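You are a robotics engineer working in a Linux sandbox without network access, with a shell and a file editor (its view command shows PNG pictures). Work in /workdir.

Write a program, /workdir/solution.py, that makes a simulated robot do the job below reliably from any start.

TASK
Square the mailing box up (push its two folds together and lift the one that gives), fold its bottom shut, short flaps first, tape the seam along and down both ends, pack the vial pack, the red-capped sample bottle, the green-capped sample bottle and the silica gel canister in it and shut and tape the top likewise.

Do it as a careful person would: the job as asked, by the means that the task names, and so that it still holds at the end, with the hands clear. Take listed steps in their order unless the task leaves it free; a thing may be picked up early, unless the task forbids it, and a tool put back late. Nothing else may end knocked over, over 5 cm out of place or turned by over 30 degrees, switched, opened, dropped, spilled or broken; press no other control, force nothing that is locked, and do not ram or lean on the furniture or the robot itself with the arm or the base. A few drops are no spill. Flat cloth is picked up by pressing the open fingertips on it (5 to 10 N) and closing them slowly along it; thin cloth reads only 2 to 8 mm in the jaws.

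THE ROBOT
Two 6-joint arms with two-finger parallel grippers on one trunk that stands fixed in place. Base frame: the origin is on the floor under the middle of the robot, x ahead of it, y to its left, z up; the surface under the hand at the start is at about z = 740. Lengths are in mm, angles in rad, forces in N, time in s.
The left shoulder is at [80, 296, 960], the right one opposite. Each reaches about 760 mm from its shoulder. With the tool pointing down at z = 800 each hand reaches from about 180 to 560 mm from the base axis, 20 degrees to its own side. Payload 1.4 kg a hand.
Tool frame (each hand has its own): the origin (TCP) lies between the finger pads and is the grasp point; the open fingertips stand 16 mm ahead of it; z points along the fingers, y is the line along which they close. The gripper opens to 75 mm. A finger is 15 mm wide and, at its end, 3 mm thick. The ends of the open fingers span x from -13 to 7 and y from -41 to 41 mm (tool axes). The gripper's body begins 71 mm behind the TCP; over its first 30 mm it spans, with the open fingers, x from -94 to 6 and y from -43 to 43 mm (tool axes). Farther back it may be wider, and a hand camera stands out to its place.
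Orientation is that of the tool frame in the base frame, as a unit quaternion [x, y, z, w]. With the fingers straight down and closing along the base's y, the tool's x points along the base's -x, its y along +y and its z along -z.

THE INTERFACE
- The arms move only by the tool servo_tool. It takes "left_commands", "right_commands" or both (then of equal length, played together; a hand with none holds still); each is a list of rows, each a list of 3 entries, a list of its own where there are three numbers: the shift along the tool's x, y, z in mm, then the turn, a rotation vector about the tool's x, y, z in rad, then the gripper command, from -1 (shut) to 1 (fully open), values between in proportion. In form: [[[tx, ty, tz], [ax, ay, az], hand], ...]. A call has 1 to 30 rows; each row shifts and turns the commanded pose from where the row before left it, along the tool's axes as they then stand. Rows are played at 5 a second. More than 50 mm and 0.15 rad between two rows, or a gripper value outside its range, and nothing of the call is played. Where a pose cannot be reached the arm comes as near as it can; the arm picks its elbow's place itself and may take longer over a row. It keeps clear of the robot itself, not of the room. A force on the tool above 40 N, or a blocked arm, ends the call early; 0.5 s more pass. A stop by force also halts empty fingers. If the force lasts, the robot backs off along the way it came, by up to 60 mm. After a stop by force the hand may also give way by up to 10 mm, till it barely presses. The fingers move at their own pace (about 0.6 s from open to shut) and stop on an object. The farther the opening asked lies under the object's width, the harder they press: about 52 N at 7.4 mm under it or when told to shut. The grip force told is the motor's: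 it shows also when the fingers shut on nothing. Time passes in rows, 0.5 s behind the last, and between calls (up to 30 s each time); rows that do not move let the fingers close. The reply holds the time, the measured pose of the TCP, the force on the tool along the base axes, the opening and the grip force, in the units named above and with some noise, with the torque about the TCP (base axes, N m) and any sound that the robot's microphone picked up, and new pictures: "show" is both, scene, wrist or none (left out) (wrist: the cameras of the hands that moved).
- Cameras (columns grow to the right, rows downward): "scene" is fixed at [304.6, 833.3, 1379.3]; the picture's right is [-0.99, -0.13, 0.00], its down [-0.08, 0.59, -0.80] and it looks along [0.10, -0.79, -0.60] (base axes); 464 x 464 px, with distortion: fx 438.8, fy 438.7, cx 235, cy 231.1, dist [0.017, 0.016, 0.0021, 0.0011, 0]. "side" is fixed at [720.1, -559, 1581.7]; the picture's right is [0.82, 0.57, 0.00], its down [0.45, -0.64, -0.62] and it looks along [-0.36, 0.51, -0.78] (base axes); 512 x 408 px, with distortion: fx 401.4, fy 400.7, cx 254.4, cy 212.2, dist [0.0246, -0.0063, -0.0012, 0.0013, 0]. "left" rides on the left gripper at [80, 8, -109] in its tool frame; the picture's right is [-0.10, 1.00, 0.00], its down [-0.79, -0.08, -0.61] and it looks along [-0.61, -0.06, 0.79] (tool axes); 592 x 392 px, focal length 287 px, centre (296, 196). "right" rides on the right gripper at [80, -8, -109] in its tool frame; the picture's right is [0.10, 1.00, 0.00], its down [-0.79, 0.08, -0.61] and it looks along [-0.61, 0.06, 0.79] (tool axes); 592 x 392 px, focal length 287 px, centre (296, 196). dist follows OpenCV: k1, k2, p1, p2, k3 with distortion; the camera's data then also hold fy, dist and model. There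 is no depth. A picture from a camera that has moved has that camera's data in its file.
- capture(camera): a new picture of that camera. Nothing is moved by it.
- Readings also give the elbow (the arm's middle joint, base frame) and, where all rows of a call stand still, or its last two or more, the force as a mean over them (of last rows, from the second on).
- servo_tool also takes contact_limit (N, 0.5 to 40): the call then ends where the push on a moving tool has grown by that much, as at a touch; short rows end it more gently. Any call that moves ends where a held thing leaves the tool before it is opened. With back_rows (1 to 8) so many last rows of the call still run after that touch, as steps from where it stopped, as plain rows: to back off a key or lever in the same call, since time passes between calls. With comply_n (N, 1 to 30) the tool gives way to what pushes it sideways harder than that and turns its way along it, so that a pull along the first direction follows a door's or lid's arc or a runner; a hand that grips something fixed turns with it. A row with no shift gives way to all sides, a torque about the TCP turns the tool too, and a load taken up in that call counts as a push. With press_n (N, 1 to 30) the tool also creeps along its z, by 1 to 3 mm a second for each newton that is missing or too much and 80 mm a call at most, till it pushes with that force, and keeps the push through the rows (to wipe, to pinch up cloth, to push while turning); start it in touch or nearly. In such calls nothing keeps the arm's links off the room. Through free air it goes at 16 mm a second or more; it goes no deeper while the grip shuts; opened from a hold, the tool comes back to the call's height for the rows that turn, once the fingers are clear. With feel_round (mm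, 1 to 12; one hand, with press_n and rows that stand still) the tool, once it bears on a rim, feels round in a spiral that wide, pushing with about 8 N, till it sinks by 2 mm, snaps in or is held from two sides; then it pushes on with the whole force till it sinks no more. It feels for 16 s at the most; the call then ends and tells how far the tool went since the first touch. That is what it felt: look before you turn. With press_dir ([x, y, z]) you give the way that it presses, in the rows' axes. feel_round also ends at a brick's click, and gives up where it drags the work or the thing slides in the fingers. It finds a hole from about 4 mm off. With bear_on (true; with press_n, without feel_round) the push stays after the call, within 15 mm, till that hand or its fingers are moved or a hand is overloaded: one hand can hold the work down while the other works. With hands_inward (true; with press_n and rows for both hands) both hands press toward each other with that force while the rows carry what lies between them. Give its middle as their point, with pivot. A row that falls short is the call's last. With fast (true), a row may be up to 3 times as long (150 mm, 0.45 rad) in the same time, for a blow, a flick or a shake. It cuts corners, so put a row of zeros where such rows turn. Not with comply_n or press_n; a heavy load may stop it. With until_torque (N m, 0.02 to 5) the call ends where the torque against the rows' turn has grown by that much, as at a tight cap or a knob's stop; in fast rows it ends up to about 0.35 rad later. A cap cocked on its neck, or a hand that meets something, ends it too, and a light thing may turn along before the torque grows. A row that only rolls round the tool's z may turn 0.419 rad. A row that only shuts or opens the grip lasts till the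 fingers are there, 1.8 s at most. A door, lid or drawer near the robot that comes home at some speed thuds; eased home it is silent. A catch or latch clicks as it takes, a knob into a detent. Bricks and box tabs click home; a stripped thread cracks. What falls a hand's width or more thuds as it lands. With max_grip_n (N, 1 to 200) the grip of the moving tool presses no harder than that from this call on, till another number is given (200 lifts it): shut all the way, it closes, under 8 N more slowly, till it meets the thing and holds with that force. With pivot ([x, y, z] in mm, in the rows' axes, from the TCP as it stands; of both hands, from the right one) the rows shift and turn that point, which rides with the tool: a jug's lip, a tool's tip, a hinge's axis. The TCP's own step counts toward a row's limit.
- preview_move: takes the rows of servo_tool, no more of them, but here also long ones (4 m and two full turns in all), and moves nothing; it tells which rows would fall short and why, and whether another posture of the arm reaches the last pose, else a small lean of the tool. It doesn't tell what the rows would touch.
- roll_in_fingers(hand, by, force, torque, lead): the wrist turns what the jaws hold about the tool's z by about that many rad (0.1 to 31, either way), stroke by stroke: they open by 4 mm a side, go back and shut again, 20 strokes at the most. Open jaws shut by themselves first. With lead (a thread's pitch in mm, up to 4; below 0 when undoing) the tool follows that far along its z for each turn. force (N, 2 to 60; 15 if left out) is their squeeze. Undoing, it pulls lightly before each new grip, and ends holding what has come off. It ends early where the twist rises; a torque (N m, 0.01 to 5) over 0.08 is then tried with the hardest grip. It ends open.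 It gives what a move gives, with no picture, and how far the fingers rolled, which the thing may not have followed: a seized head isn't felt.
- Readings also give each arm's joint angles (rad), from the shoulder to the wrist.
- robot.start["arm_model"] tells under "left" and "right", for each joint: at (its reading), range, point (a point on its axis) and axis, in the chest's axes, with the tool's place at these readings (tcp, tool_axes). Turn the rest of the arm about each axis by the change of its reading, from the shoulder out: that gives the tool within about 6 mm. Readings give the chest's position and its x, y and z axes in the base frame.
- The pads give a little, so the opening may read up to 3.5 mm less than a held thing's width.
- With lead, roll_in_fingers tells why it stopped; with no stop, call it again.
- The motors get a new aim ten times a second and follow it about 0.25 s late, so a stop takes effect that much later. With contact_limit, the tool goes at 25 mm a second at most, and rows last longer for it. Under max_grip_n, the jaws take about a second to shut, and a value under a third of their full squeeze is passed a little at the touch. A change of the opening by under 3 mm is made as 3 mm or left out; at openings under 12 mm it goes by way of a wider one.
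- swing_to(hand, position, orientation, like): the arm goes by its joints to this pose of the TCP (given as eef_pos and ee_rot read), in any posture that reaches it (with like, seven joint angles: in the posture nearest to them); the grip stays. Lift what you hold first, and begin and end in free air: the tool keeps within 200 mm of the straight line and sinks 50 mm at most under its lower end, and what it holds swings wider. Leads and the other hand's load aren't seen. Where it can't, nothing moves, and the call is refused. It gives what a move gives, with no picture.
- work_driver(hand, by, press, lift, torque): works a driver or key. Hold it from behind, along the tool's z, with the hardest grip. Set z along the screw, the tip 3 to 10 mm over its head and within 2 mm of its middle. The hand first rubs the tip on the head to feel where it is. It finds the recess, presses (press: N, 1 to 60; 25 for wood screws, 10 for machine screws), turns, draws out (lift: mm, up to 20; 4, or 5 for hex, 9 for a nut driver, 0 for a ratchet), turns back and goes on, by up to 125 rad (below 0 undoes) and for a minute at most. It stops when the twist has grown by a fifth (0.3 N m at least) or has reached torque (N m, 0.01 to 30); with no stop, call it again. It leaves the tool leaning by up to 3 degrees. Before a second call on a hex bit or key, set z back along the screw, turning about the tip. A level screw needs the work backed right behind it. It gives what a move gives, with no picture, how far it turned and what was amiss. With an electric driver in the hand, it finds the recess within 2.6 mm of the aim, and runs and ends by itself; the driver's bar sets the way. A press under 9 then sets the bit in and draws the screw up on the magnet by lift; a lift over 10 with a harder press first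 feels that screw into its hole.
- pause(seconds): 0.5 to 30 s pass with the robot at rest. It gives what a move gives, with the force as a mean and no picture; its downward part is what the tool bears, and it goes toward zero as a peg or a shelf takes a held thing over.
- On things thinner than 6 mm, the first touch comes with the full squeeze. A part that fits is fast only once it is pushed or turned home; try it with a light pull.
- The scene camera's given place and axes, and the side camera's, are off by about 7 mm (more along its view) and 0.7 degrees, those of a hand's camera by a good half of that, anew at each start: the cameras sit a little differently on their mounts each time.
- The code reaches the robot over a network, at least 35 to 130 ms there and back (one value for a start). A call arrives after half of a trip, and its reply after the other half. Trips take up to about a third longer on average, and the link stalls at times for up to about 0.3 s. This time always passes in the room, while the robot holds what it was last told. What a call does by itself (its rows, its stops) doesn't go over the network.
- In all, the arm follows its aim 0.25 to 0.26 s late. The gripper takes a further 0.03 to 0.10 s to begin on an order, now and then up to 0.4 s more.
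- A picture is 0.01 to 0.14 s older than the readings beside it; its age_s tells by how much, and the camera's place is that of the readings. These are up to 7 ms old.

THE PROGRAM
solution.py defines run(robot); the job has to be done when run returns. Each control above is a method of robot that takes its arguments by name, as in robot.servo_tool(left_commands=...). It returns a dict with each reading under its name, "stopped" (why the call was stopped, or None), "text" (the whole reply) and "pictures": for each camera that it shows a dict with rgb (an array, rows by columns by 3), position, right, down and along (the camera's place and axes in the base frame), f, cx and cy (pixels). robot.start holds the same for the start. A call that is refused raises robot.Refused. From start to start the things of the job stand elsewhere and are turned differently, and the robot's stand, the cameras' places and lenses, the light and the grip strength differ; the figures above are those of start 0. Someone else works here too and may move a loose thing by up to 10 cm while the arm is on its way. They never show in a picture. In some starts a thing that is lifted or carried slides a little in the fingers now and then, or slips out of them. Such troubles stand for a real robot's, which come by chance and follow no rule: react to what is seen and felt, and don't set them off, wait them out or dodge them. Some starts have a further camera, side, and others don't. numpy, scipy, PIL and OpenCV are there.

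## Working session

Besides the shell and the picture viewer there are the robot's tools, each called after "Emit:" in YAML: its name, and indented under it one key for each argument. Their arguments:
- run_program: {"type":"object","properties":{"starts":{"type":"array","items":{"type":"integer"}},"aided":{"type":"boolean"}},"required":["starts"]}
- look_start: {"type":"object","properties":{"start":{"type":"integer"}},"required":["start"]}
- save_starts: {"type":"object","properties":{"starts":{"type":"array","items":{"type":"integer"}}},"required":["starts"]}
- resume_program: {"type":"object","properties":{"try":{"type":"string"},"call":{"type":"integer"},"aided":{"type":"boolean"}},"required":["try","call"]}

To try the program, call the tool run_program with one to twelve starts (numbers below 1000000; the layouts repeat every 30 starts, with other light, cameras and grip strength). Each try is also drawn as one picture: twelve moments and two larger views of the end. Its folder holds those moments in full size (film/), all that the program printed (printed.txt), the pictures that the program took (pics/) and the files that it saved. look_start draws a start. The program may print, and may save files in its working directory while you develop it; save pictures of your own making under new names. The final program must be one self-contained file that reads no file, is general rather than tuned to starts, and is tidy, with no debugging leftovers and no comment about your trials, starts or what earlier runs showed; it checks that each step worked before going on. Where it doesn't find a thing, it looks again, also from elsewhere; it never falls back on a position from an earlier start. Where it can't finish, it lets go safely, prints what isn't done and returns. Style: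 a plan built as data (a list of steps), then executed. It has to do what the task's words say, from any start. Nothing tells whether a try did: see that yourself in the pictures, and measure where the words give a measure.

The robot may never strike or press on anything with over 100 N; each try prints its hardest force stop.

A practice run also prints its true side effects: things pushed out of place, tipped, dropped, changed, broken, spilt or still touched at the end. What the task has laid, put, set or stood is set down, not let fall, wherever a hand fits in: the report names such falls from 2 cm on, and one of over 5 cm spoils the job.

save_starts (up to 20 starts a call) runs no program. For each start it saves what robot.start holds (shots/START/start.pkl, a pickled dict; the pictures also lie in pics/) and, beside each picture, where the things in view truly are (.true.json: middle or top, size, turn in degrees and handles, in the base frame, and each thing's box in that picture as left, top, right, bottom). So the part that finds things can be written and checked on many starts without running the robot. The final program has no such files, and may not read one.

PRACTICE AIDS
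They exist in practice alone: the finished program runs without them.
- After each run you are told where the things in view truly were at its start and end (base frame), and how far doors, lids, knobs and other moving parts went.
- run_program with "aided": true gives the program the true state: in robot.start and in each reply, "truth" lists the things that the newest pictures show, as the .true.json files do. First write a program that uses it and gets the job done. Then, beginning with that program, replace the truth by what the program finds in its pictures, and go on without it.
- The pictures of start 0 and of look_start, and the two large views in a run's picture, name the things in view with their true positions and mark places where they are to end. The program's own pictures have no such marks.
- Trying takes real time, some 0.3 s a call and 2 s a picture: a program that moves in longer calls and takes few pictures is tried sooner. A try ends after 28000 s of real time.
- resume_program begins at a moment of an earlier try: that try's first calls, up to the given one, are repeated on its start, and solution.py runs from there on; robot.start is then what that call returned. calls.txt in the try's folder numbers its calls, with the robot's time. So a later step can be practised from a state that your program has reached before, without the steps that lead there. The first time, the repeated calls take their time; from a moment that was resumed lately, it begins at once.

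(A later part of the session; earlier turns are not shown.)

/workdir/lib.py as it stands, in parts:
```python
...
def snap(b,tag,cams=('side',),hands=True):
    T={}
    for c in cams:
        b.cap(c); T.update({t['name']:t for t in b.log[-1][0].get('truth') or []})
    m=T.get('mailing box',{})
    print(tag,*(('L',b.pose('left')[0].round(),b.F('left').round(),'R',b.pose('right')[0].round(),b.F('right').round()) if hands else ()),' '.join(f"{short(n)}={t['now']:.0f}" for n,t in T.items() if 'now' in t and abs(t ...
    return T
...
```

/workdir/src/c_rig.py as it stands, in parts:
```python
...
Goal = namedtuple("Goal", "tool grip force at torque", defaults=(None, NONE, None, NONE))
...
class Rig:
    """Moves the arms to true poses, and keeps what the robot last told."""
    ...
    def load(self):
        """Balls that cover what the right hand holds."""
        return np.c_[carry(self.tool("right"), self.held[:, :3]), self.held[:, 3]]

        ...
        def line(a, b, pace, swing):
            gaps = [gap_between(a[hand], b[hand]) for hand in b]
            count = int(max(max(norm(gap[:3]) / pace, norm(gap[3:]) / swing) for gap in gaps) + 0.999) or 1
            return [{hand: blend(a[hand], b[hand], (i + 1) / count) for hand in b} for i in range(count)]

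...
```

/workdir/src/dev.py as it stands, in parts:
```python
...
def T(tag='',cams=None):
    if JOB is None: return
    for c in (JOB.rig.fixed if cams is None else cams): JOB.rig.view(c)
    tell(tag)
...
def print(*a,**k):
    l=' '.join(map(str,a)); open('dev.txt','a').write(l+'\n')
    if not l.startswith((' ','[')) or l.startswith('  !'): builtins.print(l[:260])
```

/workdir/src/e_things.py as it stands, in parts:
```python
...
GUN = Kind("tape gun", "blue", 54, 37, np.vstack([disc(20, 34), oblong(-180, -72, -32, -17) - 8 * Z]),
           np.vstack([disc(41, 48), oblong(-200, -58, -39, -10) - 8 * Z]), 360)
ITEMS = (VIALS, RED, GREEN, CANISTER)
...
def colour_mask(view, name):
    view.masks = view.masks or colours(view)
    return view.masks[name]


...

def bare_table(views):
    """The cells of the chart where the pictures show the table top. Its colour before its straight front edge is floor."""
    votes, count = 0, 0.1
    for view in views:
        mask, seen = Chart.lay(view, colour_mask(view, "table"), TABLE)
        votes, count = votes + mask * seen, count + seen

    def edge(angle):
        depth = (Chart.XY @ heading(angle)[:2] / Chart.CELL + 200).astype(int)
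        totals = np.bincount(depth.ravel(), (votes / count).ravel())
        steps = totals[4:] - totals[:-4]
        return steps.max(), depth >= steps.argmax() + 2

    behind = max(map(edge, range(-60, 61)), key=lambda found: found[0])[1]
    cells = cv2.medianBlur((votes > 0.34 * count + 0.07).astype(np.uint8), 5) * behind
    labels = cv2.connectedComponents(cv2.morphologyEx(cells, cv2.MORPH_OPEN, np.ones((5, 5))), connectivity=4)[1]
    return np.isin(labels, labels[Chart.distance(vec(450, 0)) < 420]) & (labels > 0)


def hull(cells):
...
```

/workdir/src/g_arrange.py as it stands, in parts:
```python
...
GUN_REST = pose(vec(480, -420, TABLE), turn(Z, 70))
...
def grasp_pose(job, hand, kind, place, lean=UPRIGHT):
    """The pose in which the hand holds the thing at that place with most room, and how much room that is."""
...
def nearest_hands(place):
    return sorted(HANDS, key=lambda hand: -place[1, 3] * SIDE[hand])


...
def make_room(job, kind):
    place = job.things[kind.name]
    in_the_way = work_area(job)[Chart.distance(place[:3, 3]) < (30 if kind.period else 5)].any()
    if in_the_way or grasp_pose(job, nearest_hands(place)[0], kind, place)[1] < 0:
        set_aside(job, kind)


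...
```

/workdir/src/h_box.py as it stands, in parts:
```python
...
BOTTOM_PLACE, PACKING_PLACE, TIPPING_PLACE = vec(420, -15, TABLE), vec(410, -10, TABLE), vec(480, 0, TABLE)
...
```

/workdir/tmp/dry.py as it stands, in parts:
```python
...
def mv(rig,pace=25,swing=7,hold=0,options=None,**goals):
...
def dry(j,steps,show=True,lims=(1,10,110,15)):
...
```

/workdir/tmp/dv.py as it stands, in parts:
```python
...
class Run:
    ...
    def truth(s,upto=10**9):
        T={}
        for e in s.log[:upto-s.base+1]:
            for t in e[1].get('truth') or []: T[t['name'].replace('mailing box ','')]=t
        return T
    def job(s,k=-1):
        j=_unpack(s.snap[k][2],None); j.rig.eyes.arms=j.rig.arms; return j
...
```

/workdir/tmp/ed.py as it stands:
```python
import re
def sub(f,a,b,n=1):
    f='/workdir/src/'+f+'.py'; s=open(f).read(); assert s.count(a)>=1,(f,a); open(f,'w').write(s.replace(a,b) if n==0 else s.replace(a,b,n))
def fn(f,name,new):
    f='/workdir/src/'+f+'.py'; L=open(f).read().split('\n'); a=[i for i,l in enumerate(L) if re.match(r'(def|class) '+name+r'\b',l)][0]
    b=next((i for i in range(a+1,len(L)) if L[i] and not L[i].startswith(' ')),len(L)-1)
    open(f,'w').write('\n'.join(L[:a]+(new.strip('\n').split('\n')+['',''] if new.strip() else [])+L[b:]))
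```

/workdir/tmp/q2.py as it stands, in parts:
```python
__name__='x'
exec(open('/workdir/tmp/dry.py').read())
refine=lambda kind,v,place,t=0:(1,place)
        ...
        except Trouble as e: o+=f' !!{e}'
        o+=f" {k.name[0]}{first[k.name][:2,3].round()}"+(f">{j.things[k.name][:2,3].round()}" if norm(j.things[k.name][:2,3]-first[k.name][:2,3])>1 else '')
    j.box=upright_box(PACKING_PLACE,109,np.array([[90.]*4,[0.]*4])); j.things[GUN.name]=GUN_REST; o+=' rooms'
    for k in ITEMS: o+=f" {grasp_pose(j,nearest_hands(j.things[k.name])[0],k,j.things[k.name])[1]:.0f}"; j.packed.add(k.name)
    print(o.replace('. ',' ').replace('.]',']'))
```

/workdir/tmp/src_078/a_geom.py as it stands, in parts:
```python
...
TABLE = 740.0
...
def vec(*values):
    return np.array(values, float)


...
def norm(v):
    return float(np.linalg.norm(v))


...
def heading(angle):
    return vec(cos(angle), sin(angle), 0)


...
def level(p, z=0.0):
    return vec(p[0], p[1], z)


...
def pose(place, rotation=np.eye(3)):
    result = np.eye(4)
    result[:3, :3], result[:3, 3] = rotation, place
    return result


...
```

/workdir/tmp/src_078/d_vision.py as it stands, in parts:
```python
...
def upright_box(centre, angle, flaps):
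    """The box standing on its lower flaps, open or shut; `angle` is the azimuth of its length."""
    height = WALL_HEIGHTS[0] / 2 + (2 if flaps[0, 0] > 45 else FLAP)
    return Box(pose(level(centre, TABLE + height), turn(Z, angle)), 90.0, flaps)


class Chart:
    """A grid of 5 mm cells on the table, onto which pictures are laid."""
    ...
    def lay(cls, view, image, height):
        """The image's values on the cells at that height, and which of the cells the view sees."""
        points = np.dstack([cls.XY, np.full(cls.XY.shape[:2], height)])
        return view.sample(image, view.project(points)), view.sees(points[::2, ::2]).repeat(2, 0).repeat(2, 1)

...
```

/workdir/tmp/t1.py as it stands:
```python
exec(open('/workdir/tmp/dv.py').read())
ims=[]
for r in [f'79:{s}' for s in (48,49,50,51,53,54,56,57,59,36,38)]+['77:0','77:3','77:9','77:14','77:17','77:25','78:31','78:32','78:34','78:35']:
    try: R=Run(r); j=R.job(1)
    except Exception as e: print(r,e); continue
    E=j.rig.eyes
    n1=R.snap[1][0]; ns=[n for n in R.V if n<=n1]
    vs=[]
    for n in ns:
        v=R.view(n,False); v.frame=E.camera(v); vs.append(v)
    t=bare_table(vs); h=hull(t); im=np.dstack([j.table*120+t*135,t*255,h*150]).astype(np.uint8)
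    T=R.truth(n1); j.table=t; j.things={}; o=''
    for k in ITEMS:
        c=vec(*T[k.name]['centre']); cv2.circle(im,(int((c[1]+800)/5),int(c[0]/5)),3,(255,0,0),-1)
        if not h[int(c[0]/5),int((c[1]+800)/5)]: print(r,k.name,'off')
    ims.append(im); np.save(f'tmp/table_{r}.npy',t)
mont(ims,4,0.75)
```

View /workdir/tmp/m.png

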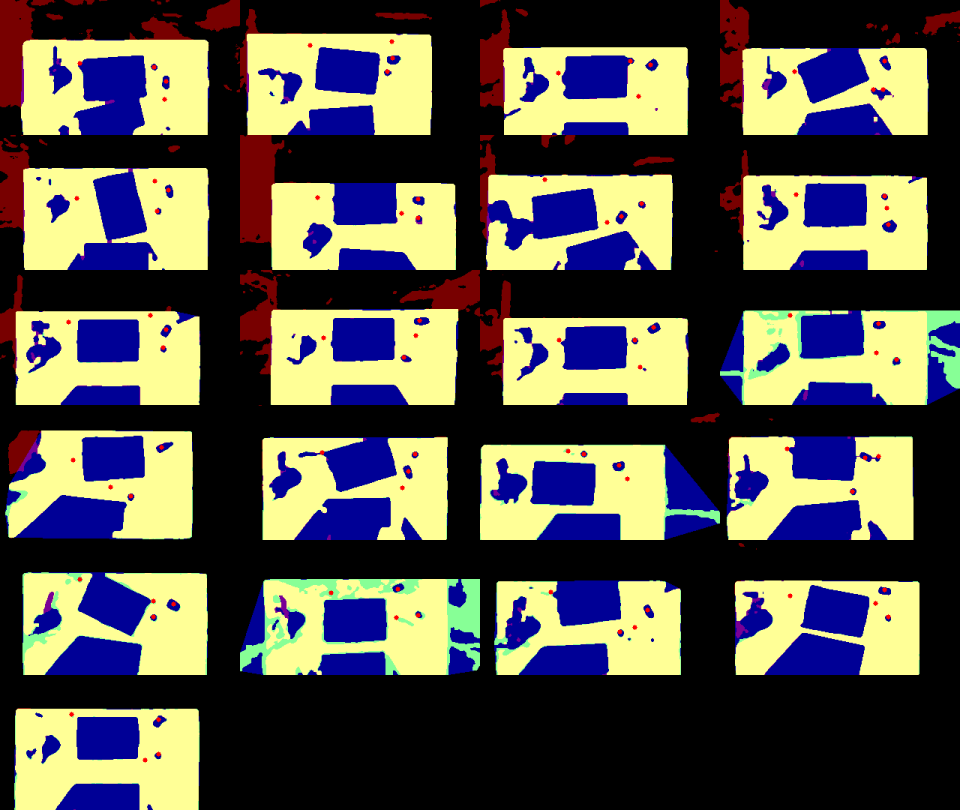

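```bash
cd /workdir; cat > tmp/e1.py <<'E'
exec(open('/workdir/tmp/ed.py').read())
fn('e_things','bare_table','''
def bare_table(views):
    """The cells of the chart where the pictures show the table top. Its colour beyond its straight edges is floor."""
    votes, count = 0, 0.1
    for view in views:
        mask, seen = Chart.lay(view, colour_mask(view, "table"), TABLE)
        votes, count = votes + mask * seen, count + seen

    def edge(angle, least):
        """How sharply the colour ends in that direction from the table's middle, and the cells short of that line."""
        out = np.maximum(((Chart.XY - vec(550, 0)) @ heading(angle)[:2] - least) / Chart.CELL, 0).astype(int)
        totals = np.bincount(out.ravel(), (votes / count).ravel(), 10)[1:]
        steps = totals[:-4] - totals[4:]
        return steps.max(), out <= steps.argmax() + 2

    front = max(range(120, 241), key=lambda angle: edge(angle, 100)[0])
    within = edge(front, 100)[1] & edge(front - 90, 380)[1] & edge(front + 90, 380)[1]
    return (cv2.medianBlur((votes > 0.34 * count + 0.07).astype(np.uint8), 5) > 0) & within
''')
E
python3 tmp/e1.py; python3 tmp/t1.py
```

```text
(no output)
```

View /workdir/tmp/m.png

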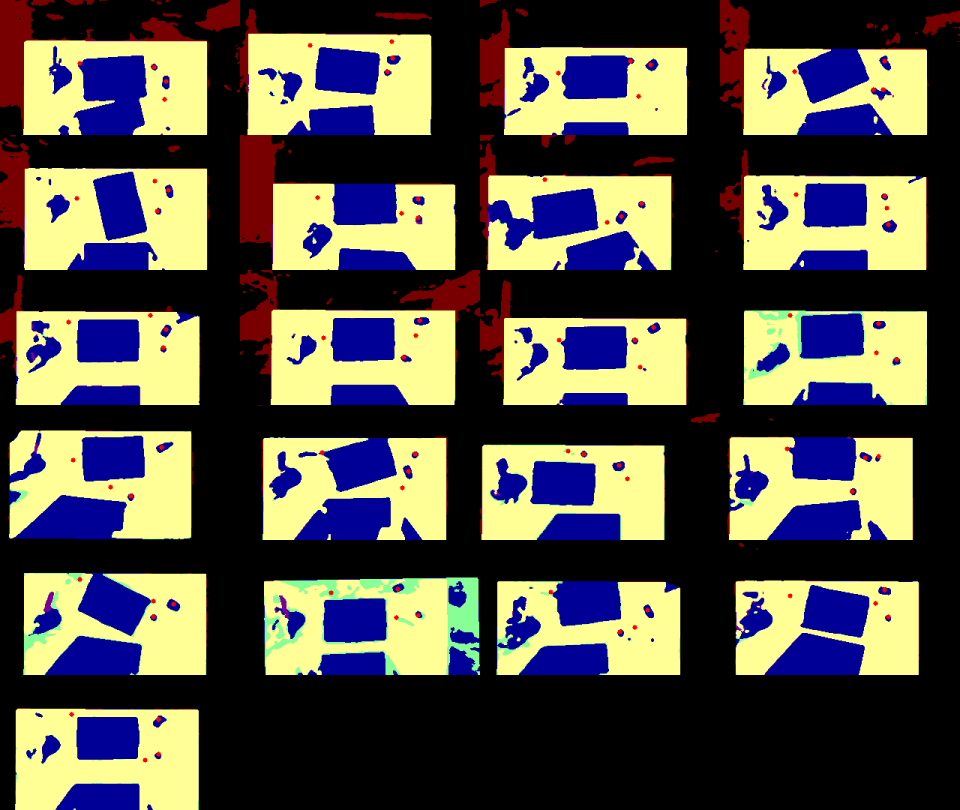

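```bash
cd /workdir; sed -i 's|totals = np.bincount(out.ravel(), (votes / count).ravel(), 10)\[1:\]|totals = np.bincount(out.ravel(), (votes / count).ravel() ** 4, 10)[1:]|' src/e_things.py; python3 tmp/t1.py; python3 - <<'E'
import numpy as np,glob
for f in sorted(glob.glob('/workdir/tmp/table_*.npy')):
    t=np.load(f); i,j=np.nonzero(t); print(f[-9:-4],i.min()*5,j.min()*5-800,j.max()*5-800,end=' | ')
E
cat > tmp/q3.py <<'E'
__name__='x'
exec(open('/workdir/tmp/dry.py').read())
refine0=refine
Rig.settle=lambda s,*a,**g:mv(s,**g); Rig.move_on=lambda s,h,a,b,p:mv(s,**{h:Goal(b)})
refine=lambda kind,v,place,t=0:(1,place)
for r in sys.argv[1:]:
    R=Run(r); j=R.job(1); j.packed=set(); j.attempt=0; o=r; j.table=np.load(f'tmp/table_{r}.npy'); T=R.truth(R.snap[1][0])
    for k in ITEMS[1:]: j.things[k.name]=pose(level(vec(*T[k.name]['centre']),TABLE))
    first=dict(j.things); t0=time.process_time()
    for k in ITEMS:
        o+=f" {k.name[0]}{j.things[k.name][:2,3].round()}"
        try: make_room(j,k)
        except Trouble as e: o+=f' !!{e}'
        o+=(f">{j.things[k.name][:2,3].round()}" if norm(j.things[k.name][:2,3]-first[k.name][:2,3])>1 else '')
    j.box=upright_box(PACKING_PLACE,109,np.array([[90.]*4,[0.]*4])); j.things[GUN.name]=GUN_REST; o+=' rooms'
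    for k in ITEMS: o+=f" {grasp_pose(j,nearest_hands(j.things[k.name])[0],k,j.things[k.name])[1]:.0f}"; j.packed.add(k.name)
    print(o.replace('. ',' ').replace('.]',']'),f'{time.process_time()-t0:.1f}s')
E
echo; python3 tmp/q3.py 79:48 79:49 79:50 79:51 79:53 79:54 79:56 79:57 79:59 79:36 79:38 78:31 78:32 78:34 78:35
```

```text
_77:0 270 -645 570 | 77:14 270 -790 425 | 77:17 215 -740 475 | 77:25 220 -645 570 | _77:3 170 -740 470 | _77:9 225 -650 565 | 78:31 255 -640 585 | 78:32 275 -685 525 | 78:34 270 -695 515 | 78:35 225 -695 515 | 79:36 265 -590 625 | 79:38 325 -640 570 | 79:48 270 -640 570 | 79:49 225 -745 465 | 79:50 320 -635 570 | 79:51 325 -640 570 | 79:53 225 -635 570 | 79:54 325 -585 620 | 79:56 270 -745 465 | 79:57 270 -640 565 | 79:59 280 -690 520 | 
79:48 v[540 306]>[400 340] r[ 423 -270]>[ 325 -515] g[663 296]>[360 460] s[445 225]>[475 455] rooms 25 25 25 25 4.4s
79:49 v[394 216]>[400 325] r[ 301 -335]>[ 365 -425] g[279 212]>[290 410] s[475 181]>[510 410] rooms 25 25 25 25 4.5s
79:50 v[421 337]>[380 425] r[ 485 -280]>[ 365 -545] g[642 258]>[520 320] s[406 202]>[510 425] rooms 25 25 25 25 4.3s
79:51 v[416 292]>[390 375] r[ 475 -305]>[ 365 -555] g[596 288]>[525 325] s[596 222]>[385 500] rooms 25 25 25 25 4.9s
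79:53 v[368 328]>[380 410] r[ 424 -290]>[ 360 -550] g[309 234]>[310 515] s[505 249]>[475 320] rooms 25 25 25 25 3.2s
79:54 v[435 389] r[ 418 -282]>[ 365 -350] g[521 278]>[385 525] s[550 389] rooms 24 25 25 23 1.8s
79:56 v[538 134]>[390 380] r[ 297 -369]>[ 355 -470] g[582  48]>[525 365] s[456 276]>[310 275] rooms 25 25 24 25 3.8s
79:57 v[599 325]>[380 420] r[ 396 -291]>[ 325 -570] g[488 313]>[510 365] s[407 296]>[480 510] rooms 25 25 25 24 4.8s
79:59 v[400 301]>[415 390] r[ 348 -343]>[ 365 -350] g[304 200]>[380 470] s[517 288]>[525 365] rooms 20 25 25 24 4.2s
79:36 v[342 399] r[ 452 -242]>[ 335 -500] g[435 372] s[583 292]>[325 545] rooms 24 25 25 25 2.6s
79:38 v[384 357] r[ 465 -274]>[ 360 -585] g[647 266]>[520 345] s[466 230]>[385 500] rooms 24 25 25 25 2.9s
78:31 v[319 254]>[395 320] r[ 351 -193]>[ 365 -350] g[519 242]>[370 445] s[502 385] rooms 25 25 25 25 2.8s
78:32 v[471 316]>[395 370] r[ 349 -330]>[ 335 -365] g[580 234]>[495 470] s[610 133]>[390 475] rooms 25 25 24 25 4.0s
78:34 v[341 293]>[390 380] r[ 374 -332]>[ 365 -350] g[421 239]>[500 460] s[514 322] rooms 25 25 25 25 3.7s
78:35 v[307 256]>[400 320] r[ 260 -325]>[ 340 -350] g[569 166]>[370 445] s[525 257]>[485 430] rooms 25 25 25 25 2.7s
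```

```bash
cd /workdir; python3 - <<'E'
exec(open('/workdir/tmp/dv.py').read())
for r in ('77:17','79:59'):
    R=Run(r)
    for i,e in enumerate(R.log):
        if e[1].get('stopped') and 'left the' in e[1]['stopped'] or 'thud' in e[1].get('text','') or (e[1].get('stopped') and 'hold' in e[1]['stopped']):
            print(r,i,round(e[1]['time_s']),(e[1].get('stopped') or '')[:110],[l for l in e[1]['text'].split('\n') if l.startswith('heard')])
E
grep -v '^\[\|^  [-0-9]' runs/077_start17/dev.txt | cut -c1-160 | head -30; cat lg | head -30
```

```text
77:17 403 815 stopped in row 5 (left hand): the held thing left the tool; the commanded pose is now the measured one []
77:17 428 853 stopped in row 6 (left hand): the held thing left the tool; the commanded pose is now the measured one []
77:17 453 891 stopped in row 9 (left hand): the held thing left the tool; the commanded pose is now the measured one []
77:17 609 1211 stopped in row 6 (right hand): the held thing left the tool; the commanded pose is now the measured one ['heard: thud']
79:59 108 183 stopped in row 8 (right hand): the held thing left the tool; the commanded pose is now the measured one []
make room: green-capped sample bottle: the fingers do not hold the green-capped sample bottle
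    [('v', array([  0., -49., -76.]), 0)]
    [('v', array([  0., -49., -76.]), 0), ('r', array([ 19.,  -7., -62.]), 6)]
  !stop 403 stopped in row 5 (left hand): the held thing left the tool; the commanded pose is now the measured one
pack the green-capped sample bottle: a move was cut short (stopped in row 5 (left hand): the held thing left the tool; the commanded pose is now the measured on
  !stop 428 stopped in row 6 (left hand): the held thing left the tool; the commanded pose is now the measured one
pack the green-capped sample bottle: a move was cut short (stopped in row 6 (left hand): the held thing left the tool; the commanded pose is now the measured on
  !stop 453 stopped in row 9 (left hand): the held thing left the tool; the commanded pose is now the measured one
pack the green-capped sample bottle: a move was cut short (stopped in row 9 (left hand): the held thing left the tool; the commanded pose is now the measured on
    [('v', array([  0., -49., -76.]), 0), ('r', array([ 19.,  -7., -62.]), 6), ('g', array([ 10.,  37., -64.]), 0)]
    [('v', array([  0., -49., -76.]), 0), ('r', array([ 19.,  -7., -62.]), 6), ('g', array([ 13.,  38., -64.]), 0), ('s', array([-24.,  15., -76.]), 7)]
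  !stop 609 stopped in row 6 (right hand): the held thing left the tool; the commanded pose is now the measured one
top: tape the seam: a move was cut short (stopped in row 6 (right hand): the held thing left the tool; the commanded pose is now the measured one)
top: tape the seam: the tape gun is not in sight
top: tape the seam: the tape gun is not in sight
top: tape the seam: the tape gun is not in sight
Not done: top: tape the seam; put the tape gun back
real 2970 s 147 pics
#!/usr/bin/env python3
# lg run[:start] from to [names]
exec(open('/workdir/tmp/dv.py').read())
R=Run(sys.argv[1]); a,b=int(sys.argv[2]),int(sys.argv[3]); T=R.truth(a); j=R.job(0 if R.base else 1); hs=sys.argv[4] if len(sys.argv)>4 else 'lr'; extra=sys.argv[5].split(',') if len(sys.argv)>5 else []
for i in range(a,min(b+1,R.base+len(R.log))):
    n,r,aim=R.log[i-R.base]
    for t in r.get('truth') or []: T[t['name'].replace('mailing box ','')]=t
    if 'left_eef_pos' not in r: continue
    o=f"{i} {n[:4]}"
    for h in HANDS:
        if h[0] in hs: o+=f" {h[0].upper()}{carry(j.rig.arms[h].true_pose(rd(r,h)),TIP).round()} F{vec(*r[h+'_contact_force']).round()} w{r[h+'_width']:.0f}"
    m=T.get('mailing box',{}); o+=f" {m.get('centre')} {m.get('yaw')} t{m.get('tilt')} "+' '.join(f"{sh(k)}={t['now']:.0f}" for k,t in T.items() if 'now' in t and abs(t['now'])>3 and k not in('right wall','left wall'))
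    for e in extra: o+=' '+str([(t['centre'],t.get('yaw'),t.get('tilt')) for k,t in T.items() if e in k])
    print(o.replace('. ',' ').replace('.]',']').replace('.0,',',').replace('  ',' '),(r.get('stopped') or '')[:60],*[l[7:] for l in r['text'].split('\n') if l.startswith('heard')])
```

```bash
cd /workdir; ./lg 77:17 400 405 l green-cap | cut -c1-220; ./lg 77:17 426 429 l green-cap | cut -c1-220; ./lg 77:17 451 454 l green-cap| cut -c1-220;  ./lg 77:17 605 611 r gun| cut -c1-220; ./lg 79:59 105 110 r gun | cut -c1-220; sed -n '403p;609p' runs/077_start17/calls.txt | cut -c1-400; sed -n '108p' runs/079_start59/calls.txt | cut -c1-300
```

```text
400 serv L[279 274 828] F[-2 0 -1] w57 [491, 17, 792.0] -72.0 t90 bbf=90 bw=92 lbf=90 rbf=90 fbf=90 ftf=-3 [([291, 272, 775.0], 177, 0)] 
401 serv L[282 274 796] F[-1 1 2] w57 [491, 17, 792.0] -72.0 t90 bbf=90 bw=92 lbf=90 rbf=90 fbf=90 ftf=-3 [([291, 272, 775.0], 177, 0)] 
402 serv L[280 274 794] F[0 1 0] w27 [491, 17, 792.0] -72.0 t90 bbf=90 bw=92 lbf=90 rbf=90 fbf=90 ftf=-3 [([291, 272, 775.0], 177, 0)] 
403 serv L[278 275 848] F[-2 0 0] w0 [491, 17, 792.0] -72.0 t90 bbf=90 bw=92 lbf=90 rbf=90 fbf=90 ftf=-3 [([289, 273, 775.0], -180, 0)] stopped in row 5 (left hand): the held thing left the tool; 
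404 paus L[278 275 848] F[ 1 -0 -0] w0 [491, 17, 792.0] -72.0 t90 bbf=90 bw=92 lbf=90 rbf=90 fbf=90 ftf=-3 [([289, 273, 775.0], -180, 0)] 
405 serv L[278 275 848] F[1 0 0] w0 [491, 17, 792.0] -72.0 t90 bbf=90 bw=92 lbf=90 rbf=90 fbf=90 ftf=-3 [([289, 273, 775.0], -180, 0)] 
426 serv L[279 276 794] F[-0 1 2] w57 [491, 17, 792.0] -72.0 t90 bbf=90 bw=92 lbf=90 rbf=90 fbf=90 ftf=-3 [([289, 273, 775.0], -180, 0)] 
427 serv L[278 276 792] F[ 0 -0 0] w27 [491, 17, 792.0] -72.0 t90 bbf=90 bw=92 lbf=90 rbf=90 fbf=90 ftf=-3 [([289, 274, 775.0], -180, 0)] 
428 serv L[278 276 857] F[ 0 -0 -0] w0 [491, 17, 792.0] -72.0 t90 bbf=90 bw=92 lbf=90 rbf=90 fbf=90 ftf=-3 [([289, 280, 775.0], -177, 0)] stopped in row 6 (left hand): the held thing left the tool; 
429 paus L[278 276 857] F[-0 0 0] w0 [491, 17, 792.0] -72.0 t90 bbf=90 bw=92 lbf=90 rbf=90 fbf=90 ftf=-3 [([289, 280, 775.0], -177, 0)] 
451 serv L[279 281 792] F[ 0 -0 1] w57 [491, 17, 792.0] -72.0 t90 bbf=90 bw=92 lbf=90 rbf=90 fbf=90 ftf=-3 [([289, 280, 775.0], -177, 0)] 
452 serv L[278 281 791] F[-0 -0 -1] w27 [491, 17, 792.0] -72.0 t90 bbf=90 bw=92 lbf=90 rbf=90 fbf=90 ftf=-3 [([289, 279, 775.0], -177, 1)] 
453 serv L[278 282 902] F[ 0 1 -1] w1 [491, 17, 792.0] -72.0 t90 bbf=90 bw=92 lbf=90 rbf=90 fbf=90 ftf=-3 [([290, 276, 775.0], -175, 0)] stopped in row 9 (left hand): the held thing left the tool; 
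454 paus L[277 282 902] F[ 1 -0 1] w0 [491, 17, 792.0] -72.0 t90 bbf=90 bw=92 lbf=90 rbf=90 fbf=90 ftf=-3 [([290, 276, 775.0], -175, 0)] 
605 serv R[ 465 -447 1073] F[ 1 -1 -4] w22 [501, -95, 792.0] -60.0 t90 bbf=90 bw=92 lbf=90 rbf=90 fbf=90 btf=55 rtf=91 ltf=94 ftf=55 [([434, -480, 1029.0], -163, 61)] 
606 serv R[ 465 -447 1073] F[ 2 -2 -4] w22 [501, -95, 792.0] -60.0 t90 bbf=90 bw=92 lbf=90 rbf=90 fbf=90 btf=68 rtf=91 ltf=94 ftf=68 [([434, -480, 1029.0], -163, 61)] 
607 serv R[ 465 -447 1073] F[ 1 -1 -4] w22 [501, -95, 792.0] -60.0 t90 bbf=90 bw=92 lbf=90 rbf=90 fbf=90 btf=84 rtf=91 ltf=94 ftf=85 [([434, -480, 1029.0], -163, 61)] 
608 serv R[ 465 -447 1073] F[ 1 -0 -5] w22 [501, -95, 792.0] -60.0 t90 bbf=90 bw=92 lbf=90 rbf=90 fbf=90 btf=90 rtf=91 ltf=94 ftf=90 [([433, -480, 1029.0], -163, 61)] 
609 serv R[ 584 -445 1074] F[-0 0 0] w0 [502, -96, 792.0] -60.0 t90 bbf=90 bw=92 lbf=90 rbf=90 fbf=90 btf=81 rtf=91 ltf=94 ftf=82 [([600, -580, 767.0], 135, 176)] stopped in row 6 (right hand): the held thing left the to
610 paus R[ 584 -445 1074] F[-0 -0 -1] w0 [502, -96, 792.0] -60.0 t90 bbf=90 bw=92 lbf=90 rbf=90 fbf=90 btf=81 rtf=91 ltf=94 ftf=81 [([600, -580, 767.0], 135, 176)] 
611 serv R[ 583 -446 1073] F[ 2 -2 0] w20 [502, -96, 792.0] -60.0 t90 bbf=90 bw=92 lbf=90 rbf=90 fbf=90 btf=80 rtf=91 ltf=94 ftf=81 [([600, -580, 767.0], 135, 176)] 
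105 serv R[ 411 -475 789] F[0 0 1] w51 [425, 19, 742.0] -90.0 t0 bw=178 [([474, -456, 769.0], 2, 0)] 
106 serv R[ 410 -475 754] F[-1 0 0] w51 [425, 19, 742.0] -90.0 t0 bw=178 [([474, -456, 769.0], 2, 0)] 
107 serv R[ 410 -475 753] F[ 1 -0 -0] w22 [425, 19, 742.0] -90.0 t0 bw=178 [([474, -455, 769.0], 2, 0)] 
108 serv R[ 422 -478 826] F[-2 0 -2] w0 [425, 19, 742.0] -90.0 t0 bw=178 [([472, -469, 769.0], 2, 0)] stopped in row 8 (right hand): the held thing left the tool;
109 paus R[ 422 -478 826] F[-0 1 0] w0 [425, 19, 742.0] -90.0 t0 bw=178 [([472, -469, 769.0], 2, 0)] 
110 serv R[ 422 -478 826] F[-0 0 0] w20 [425, 19, 742.0] -90.0 t0 bw=178 [([472, -469, 769.0], 2, 0)] 
403 814.7 s servo_tool
609 1210.6 s servo_tool
108 183.0 s servo_tool
```

```bash
cd /workdir; cat tmp/dry.py | head -40; ./bd; cp -r src tmp/src_080; python3 tmp/dry.py 2>&1 | tail -30 | cut -c1-200
```

```text
exec(open('/workdir/tmp/dv.py').read())
REP=[]; WAY=[]; STEP=None
def setp(rig,h,T):
    O=rig.arms[h].order(T); rig.reply[h+'_eef_pos']=O[:3,3]; rig.reply[h+'_ee_rot']=Rotation.from_matrix(O[:3,:3]).as_quat()
def shelf(B):
    d=np.maximum(np.abs(B[:,:3]-vec(20,0,820))-vec(140,440,20),0); return (np.linalg.norm(d,axis=1)-B[:,3]).min()
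def note(rig,cmd,ln,f=1):
    A=dict(rig.aim); A.update(cmd)
    B={h:arms[h].balls(A[h],(rig.grip[h]+1)*37.5) for h in HANDS}
    if f==1: WAY.append((ln,A))
    for h,o in cmd.items():
        sl=arms[h].slack(o); col=(np.hypot(*(B[h][-34:,:2]-arms[h].base[:2]).T)-B[h][-34:,3]).min()
        REP.append((ln,h,sl.min(),int(sl.argmin()),clearance(B['left'],B['right']),col,shelf(B[h][13:])))
def line():
    f=sys._getframe(2); x=''
    while f.f_code.co_name in('settle','move','roll_to','overlook','travel','mv','tv','<lambda>','roll_along'):
        if f.f_code.co_name=='roll_to': x=f"({f.f_locals['point'][0]:.0f},{f.f_locals['point'][2]:.0f},{f.f_locals['lean']:.0f})"
        f=f.f_back
    return f"{f.f_code.co_name[:12]}{x or ':'+str(f.f_lineno)}"
def mv(rig,pace=25,swing=7,hold=0,options=None,**goals):
    P={h:[g] if isinstance(g,Goal) else g for h,g in goals.items()}; ln=line()
    for i in range(max(map(len,P.values()))):
        G={h:p[min(i,len(p)-1)] for h,p in P.items()}; O={h:rig.order(h,g) for h,g in G.items()}
        for h,g in G.items():
            if g.grip is not None: rig.grip[h]=g.grip
            setp(rig,h,g.tool)
        for f in(.5,1): note(rig,{h:blend(rig.aim[h],O[h],f) for h in G},ln,0)
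        rig.aim.update({h:arms[h].reachable(o) for h,o in O.items()}); WAY.append((ln,dict(rig.aim)))
def tv(rig,pace=40,**goals):
    ln=line(); Q={h:(arms[h].solve(rig.aim[h])[0],arms[h].solve(arms[h].reachable(rig.order(h,g)))[0]) for h,g in goals.items()}
    for f in np.linspace(0,1,5)[1:]: note(rig,{h:arms[h].tool(Q[h][0]+(Q[h][1]-Q[h][0])*f) for h in goals},ln)
    for h,g in goals.items(): rig.aim[h]=arms[h].tool(Q[h][1]); setp(rig,h,g.tool); rig.grip[h]=rig.grip[h] if g.grip is None else g.grip
def pl(rig,paths,*a,**k):
    for h,p in paths.items(): setp(rig,h,rig.arms[h].true_pose(p[-1][0])); rig.aim[h]=p[-1][0]
Rig.move=mv; Rig.travel=tv; Rig.settle=lambda s,**g:mv(s,**g); Rig.play=pl; Rig.pause=lambda s,t:0; Rig.view=lambda s,n:None; Rig.width=lambda s,h:3
Rig.set_grip=lambda s,h,g,**k:s.grip.__setitem__(h,g)
look=lambda *a,**k:[]; inspect=look; find=lambda job,kind,*a:job.things[kind.name]; check_hold=measure_gun=line_up=tell=gtell=itell=lambda *a,**k:0; rips=lambda *a:2
spot=lambda kind,v,near,r=0:pose(near); stands_up=lambda *a:False
def round_edge(job,at,normal,lean,push):
    ahead=cross(Y,normal)
Traceback (most recent call last):
  File "/workdir/tmp/dry.py", line 59, in <module>
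    j=job_at(sys.argv[1],sys.argv[2]); dry(j,PLAN[[sys.argv[2] in s.name for s in PLAN].index(True):])
             ~~~~~~~~^^^
IndexError: list index out of range
```

```bash
cd /workdir; sed -n 40,62p tmp/dry.py | cut -c1-260; sed -i 's/^look=lambda \*a,\*\*k:\[\]; inspect=look;/refine=lambda kind,v,place,t=0:(1,place); Rig.settle=lambda s,*a,**g:mv(s,**g); Rig.move_on=lambda s,h,a,b,p:mv(s,**{h:Goal(b)})\nlook=lambda *a,**k:[]; inspect=look;/; s/^spot=lambda kind,v,near,r=0:pose(near)/spot=lambda kind,v,reg:pose(level(Chart.XY[reg].mean(0)))/' tmp/dry.py; python3 tmp/dry.py 77:9 "bottom: fold the near" 2>&1 | tail -40 | cut -c1-200
```

```text
    ahead=cross(Y,normal)
    for c in ((8,16) if normal[2]==0 else (20,35)): roll_to(job,at+c*ahead-(c>30)*18*Z,lean,TAPE_DRAG*ahead-push*normal)
    return vec(-111,0,12) if normal[2]==0 else vec(136,0,-12)
def job_at(run,part):
    R=Run(run); k=[i for i,x in enumerate(R.snap) if x[1] and part in x[1]][0]; j=R.job(k); j.__dict__.update({k:v for k,v in dict(packed=set(),loads={},shapes=[]).items() if k not in j.__dict__}); return j
def dry(j,steps,show=True,lims=(1,10,110,15)):
    out={}
    for st in steps:
        REP.clear()
        try: st.act(j,*st.arguments)
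        except Trouble as e: print('  TROUBLE',e)
        bad={}
        for ln,h,sl,k,cl,col,sf in REP:
            for key,val,lim in ((f'{ln}{h[0]} j{k+1}',sl,lims[0]),(f'{ln} arms',cl,lims[1]),(f'{ln}{h[0]} col',col,lims[2]),(f'{ln}{h[0]} shelf',sf,lims[3])):
                if val<lim: bad[key]=min(bad.get(key,999),round(val))
        if show: print(st.name,bad)
        out[st.name]=bad
    return out
if __name__=='__main__':
    j=job_at(sys.argv[1],sys.argv[2]); dry(j,PLAN[[sys.argv[2] in s.name for s in PLAN].index(True):])
bottom: fold the near long flap {'let_flap_go:103l col': 104}
bottom: tape the seam {'tape_seam:255l col': 104}
tip it onto its side {'face_robot:139l col': 104}
stand it on its bottom {}
pack the vial pack {'pack:60l col': 105}
pack the red-capped sample bottle {}
pack the green-capped sample bottle {'pack:60l col': 105}
pack the silica gel canister {'pack:60l col': 105}
top: fold the short flaps {'fold_short_f:75 arms': 8, 'fold_short_f:77l col': 105}
top: fold the far long flap {'fold_long_fl:125l j4': 0, 'fold_long_fl:125l shelf': 7, 'let_flap_go:103l col': 102}
top: fold the near long flap {'fold_long_fl:125l j4': -1, 'let_flap_go:103l col': 101}
top: tape the seam {'tape_seam(136,-38,74)r shelf': 11, 'tape_seam:255l col': 101}
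put the tape gun back {'put_gun_back:96l col': 101}
```

Emit:
run_program:
  starts: [61,62,64,65,66,68,70,71,72,51,57,59]
  aided: true

```text
start 61: the program ran to its end; ended at 1133 s after 545 calls; force stops 0; side effects: none; picture: runs/080_start61/film.png
truly, at the start (base frame, mm): vial pack middle [325.0, 250.0, 759.0], turned 111.0 degrees; mailing box inside top [490.0, 47.0, 828.0], turned -89.0 degrees; red-capped sample bottle middle [351.0, -193.0, 775.0], turned -127.0 degrees; green-capped sample bottle middle [519.0, 242.0, 775.0], turned 81.0 degrees; silica gel canister middle [502.0, 385.0, 761.0], turned -149.0 degrees; mailing box back bottom flap middle [443.0, -123.0, 752.0], turned to 0.0 degrees (shut 90.0, open 0.0); mailing box front bottom flap middle [441.0, 47.0, 742.0], turned to 0.0 degrees (shut 90.0, open 0.0); mailing box right bottom flap middle [448.0, -158.0, 745.0], turned to -0.0 degrees (shut 90.0, open 0.0); mailing box left bottom flap middle [444.0, 82.0, 749.0], turned to 0.0 degrees (shut 90.0, open 0.0); mailing box back wall middle [537.0, -122.0, 752.0], turned to 178.0 degrees (shut 90.0, open 0.0); mailing box right wall middle [538.0, -157.0, 745.0], turned to 2.0 degrees (shut 90.0, open 0.0); mailing box left wall middle [534.0, 83.0, 749.0], turned to 2.0 degrees (shut 90.0, open 0.0); mailing box back top flap middle [631.0, -120.0, 752.0], turned to 0.0 degrees (shut 90.0, open 0.0); mailing box right top flap middle [628.0, -155.0, 745.0], turned to -0.0 degrees (shut 90.0, open 0.0); mailing box front top flap middle [628.0, 50.0, 742.0], turned to 0.0 degrees (shut 90.0, open 0.0)
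truly, at the end (base frame, mm): mailing box middle [495.0, -90.0, 792.0], turned -60.0 degrees; vial pack middle [466.0, -113.0, 764.0], turned 120.0 degrees; red-capped sample bottle middle [421.0, -118.0, 779.0], turned -30.0 degrees; green-capped sample bottle middle [382.0, -143.0, 778.0], turned 33.0 degrees; silica gel canister middle [417.0, -165.0, 767.0], turned 141.0 degrees; mailing box back top flap middle [386.0, -161.0, 843.0], turned to 89.9 degrees (shut 90.0, open 0.0); mailing box right top flap middle [460.0, -205.0, 837.0], turned to 93.0 degrees (shut 90.0, open 0.0); mailing box back wall middle [348.0, -182.0, 792.0], turned to 92.2 degrees (shut 90.0, open 0.0); mailing box front top flap middle [458.0, -111.0, 843.0], turned to 90.4 degrees (shut 90.0, open 0.0); mailing box left top flap middle [384.0, -67.0, 835.0], turned to 95.3 degrees (shut 90.0, open 0.0); mailing box right wall middle [483.0, -241.0, 792.0], turned to 87.8 degrees (shut 90.0, open 0.0); mailing box back bottom flap middle [386.0, -161.0, 742.0], turned to 90.0 degrees (shut 90.0, open 0.0); mailing box left wall middle [361.0, -31.0, 792.0], turned to 87.8 degrees (shut 90.0, open 0.0); mailing box left bottom flap middle [384.0, -67.0, 745.0], turned to 89.7 degrees (shut 90.0, open 0.0); mailing box front bottom flap middle [458.0, -111.0, 742.0], turned to 90.0 degrees (shut 90.0, open 0.0); blue tape gun middle [502.0, -440.0, 769.0], turned 15.0 degrees
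truly, parts that move: mailing box back bottom flap turns from 90 (shut) to 0 (open) degrees: 0 at the start, -16.1 to 90.3 on the way, 90 at the end; mailing box front bottom flap turns from 90 (shut) to 0 (open) degrees: 0 at the start, -0.3 to 90.4 on the way, 90 at the end; mailing box right bottom flap turns from 90 (shut) to 0 (open) degrees: -0 at the start, -0 to 150.8 on the way, 89.7 at the end; mailing box left bottom flap turns from 90 (shut) to 0 (open) degrees: 0 at the start, 0 to 156.3 on the way, 89.7 at the end; mailing box back wall turns from 90 (shut) to 0 (open) degrees: 178 at the start, 45 to 178 on the way, 92.2 at the end; mailing box right wall turns from 90 (shut) to 0 (open) degrees: 2 at the start, 2 to 135 on the way, 87.8 at the end; mailing box left wall turns from 90 (shut) to 0 (open) degrees: 2 at the start, 2 to 135 on the way, 87.8 at the end; mailing box back top flap turns from 90 (shut) to 0 (open) degrees: 0 at the start, 0 to 90.3 on the way, 89.9 at the end
The box is packed, shut and taped.
real 2007 s 86 pics

start 62: the program ran to its end; ended at 1196 s after 587 calls; force stops 0; side effects: none; picture: runs/080_start62/film.png
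truly, at the start (base frame, mm): mailing box middle [394.0, 6.0, 742.0], turned -84.0 degrees; vial pack middle [465.0, 317.0, 759.0], turned 28.0 degrees; mailing box inside top [349.0, 1.0, 828.0], turned -84.0 degrees; red-capped sample bottle middle [349.0, -330.0, 775.0], turned 57.0 degrees; green-capped sample bottle middle [580.0, 234.0, 775.0], turned -140.0 degrees; silica gel canister middle [610.0, 133.0, 761.0], turned -61.0 degrees; mailing box front bottom flap middle [300.0, -4.0, 742.0], turned to 0.0 degrees (shut 90.0, open 0.0); mailing box left bottom flap middle [301.0, 32.0, 749.0], turned to 0.0 degrees (shut 90.0, open 0.0); mailing box back bottom flap middle [318.0, -173.0, 752.0], turned to 0.0 degrees (shut 90.0, open 0.0); mailing box left wall middle [390.0, 41.0, 749.0], turned to 2.0 degrees (shut 90.0, open 0.0); mailing box right bottom flap middle [325.0, -207.0, 745.0], turned to -0.0 degrees (shut 90.0, open 0.0); mailing box back wall middle [411.0, -163.0, 752.0], turned to 178.0 degrees (shut 90.0, open 0.0); mailing box left top flap middle [480.0, 50.0, 749.0], turned to 0.0 degrees (shut 90.0, open 0.0); mailing box right wall middle [415.0, -198.0, 745.0], turned to 2.0 degrees (shut 90.0, open 0.0); mailing box front top flap middle [487.0, 16.0, 742.0], turned to 0.0 degrees (shut 90.0, open 0.0); mailing box back top flap middle [504.0, -153.0, 752.0], turned to 0.0 degrees (shut 90.0, open 0.0)
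truly, at the end (base frame, mm): mailing box middle [484.0, -88.0, 792.0], turned -59.0 degrees; vial pack middle [456.0, -108.0, 766.0], turned -61.0 degrees; mailing box inside top [410.0, -133.0, 748.0], turned -59.0 degrees; red-capped sample bottle middle [411.0, -113.0, 780.0], turned -176.0 degrees; mailing box back top flap middle [376.0, -160.0, 843.0], turned to 89.9 degrees (shut 90.0, open 0.0); mailing box right top flap middle [451.0, -204.0, 838.0], turned to 91.6 degrees (shut 90.0, open 0.0); mailing box back wall middle [339.0, -183.0, 792.0], turned to 92.2 degrees (shut 90.0, open 0.0); mailing box front top flap middle [447.0, -110.0, 843.0], turned to 90.4 degrees (shut 90.0, open 0.0); mailing box left top flap middle [372.0, -67.0, 836.0], turned to 94.4 degrees (shut 90.0, open 0.0); mailing box right wall middle [474.0, -240.0, 792.0], turned to 87.8 degrees (shut 90.0, open 0.0); mailing box back bottom flap middle [376.0, -160.0, 742.0], turned to 90.0 degrees (shut 90.0, open 0.0); mailing box left wall middle [349.0, -31.0, 792.0], turned to 87.8 degrees (shut 90.0, open 0.0); mailing box left bottom flap middle [372.0, -67.0, 745.0], turned to 89.7 degrees (shut 90.0, open 0.0); mailing box front bottom flap middle [447.0, -110.0, 742.0], turned to 90.0 degrees (shut 90.0, open 0.0)
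truly, parts that move: mailing box front bottom flap turns from 90 (shut) to 0 (open) degrees: 0 at the start, -0.2 to 90.3 on the way, 90 at the end; mailing box left bottom flap turns from 90 (shut) to 0 (open) degrees: 0 at the start, 0 to 153.4 on the way, 89.7 at the end; mailing box back bottom flap turns from 90 (shut) to 0 (open) degrees: 0 at the start, -16.4 to 90.3 on the way, 90 at the end; mailing box left wall turns from 90 (shut) to 0 (open) degrees: 2 at the start, 2 to 135 on the way, 87.8 at the end; mailing box right bottom flap turns from 90 (shut) to 0 (open) degrees: -0 at the start, -0 to 150.1 on the way, 89.7 at the end; mailing box back wall turns from 90 (shut) to 0 (open) degrees: 178 at the start, 45 to 178 on the way, 92.2 at the end; mailing box left top flap turns from 90 (shut) to 0 (open) degrees: 0 at the start, 0 to 155.3 on the way, 94.4 at the end; mailing box right wall turns from 90 (shut) to 0 (open) degrees: 2 at the start, 2 to 135 on the way, 87.8 at the end
  !stop 181 stopped in row 30 (left hand): the arm was blocked; the commanded pose is now the measured one
bottom: fold the far long flap: a move was cut short (stopped in row 30 (left hand): the arm was blocked; the commanded pose is now the measured one)
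The box is packed, shut and taped.
real 2238 s 95 pics

start 64: the program ran to its end; ended at 1127 s after 564 calls; force stops 0; side effects: none; picture: runs/080_start64/film.png
truly, at the start (base frame, mm): mailing box middle [486.0, 57.0, 742.0], turned -101.0 degrees; vial pack middle [333.0, 297.0, 759.0], turned 80.0 degrees; mailing box inside top [443.0, 66.0, 828.0], turned -101.0 degrees; red-capped sample bottle middle [374.0, -332.0, 775.0], turned -83.0 degrees; green-capped sample bottle middle [421.0, 239.0, 775.0], turned 177.0 degrees; silica gel canister middle [514.0, 322.0, 761.0], turned -121.0 degrees; mailing box back bottom flap middle [363.0, -92.0, 752.0], turned to 0.0 degrees (shut 90.0, open 0.0); mailing box left bottom flap middle [405.0, 109.0, 749.0], turned to 0.0 degrees (shut 90.0, open 0.0); mailing box right bottom flap middle [360.0, -127.0, 745.0], turned to -0.0 degrees (shut 90.0, open 0.0); mailing box front bottom flap middle [394.0, 75.0, 742.0], turned to 0.0 degrees (shut 90.0, open 0.0); mailing box left wall middle [493.0, 92.0, 749.0], turned to 2.0 degrees (shut 90.0, open 0.0); mailing box back wall middle [455.0, -110.0, 752.0], turned to 178.0 degrees (shut 90.0, open 0.0); mailing box right wall middle [448.0, -144.0, 745.0], turned to 2.0 degrees (shut 90.0, open 0.0); mailing box left top flap middle [581.0, 75.0, 749.0], turned to 0.0 degrees (shut 90.0, open 0.0); mailing box back top flap middle [547.0, -127.0, 752.0], turned to 0.0 degrees (shut 90.0, open 0.0); mailing box right top flap middle [537.0, -161.0, 745.0], turned to -0.0 degrees (shut 90.0, open 0.0)
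truly, at the end (base frame, mm): mailing box middle [494.0, -90.0, 792.0], turned -59.0 degrees; mailing box back top flap middle [385.0, -161.0, 843.0], turned to 89.9 degrees (shut 90.0, open 0.0); mailing box right top flap middle [460.0, -205.0, 838.0], turned to 91.5 degrees (shut 90.0, open 0.0); mailing box back wall middle [348.0, -183.0, 792.0], turned to 92.1 degrees (shut 90.0, open 0.0); mailing box front top flap middle [457.0, -112.0, 843.0], turned to 90.4 degrees (shut 90.0, open 0.0); mailing box left top flap middle [382.0, -68.0, 835.0], turned to 96.0 degrees (shut 90.0, open 0.0); mailing box right wall middle [483.0, -242.0, 792.0], turned to 87.9 degrees (shut 90.0, open 0.0); mailing box left wall middle [359.0, -32.0, 792.0], turned to 87.9 degrees (shut 90.0, open 0.0)
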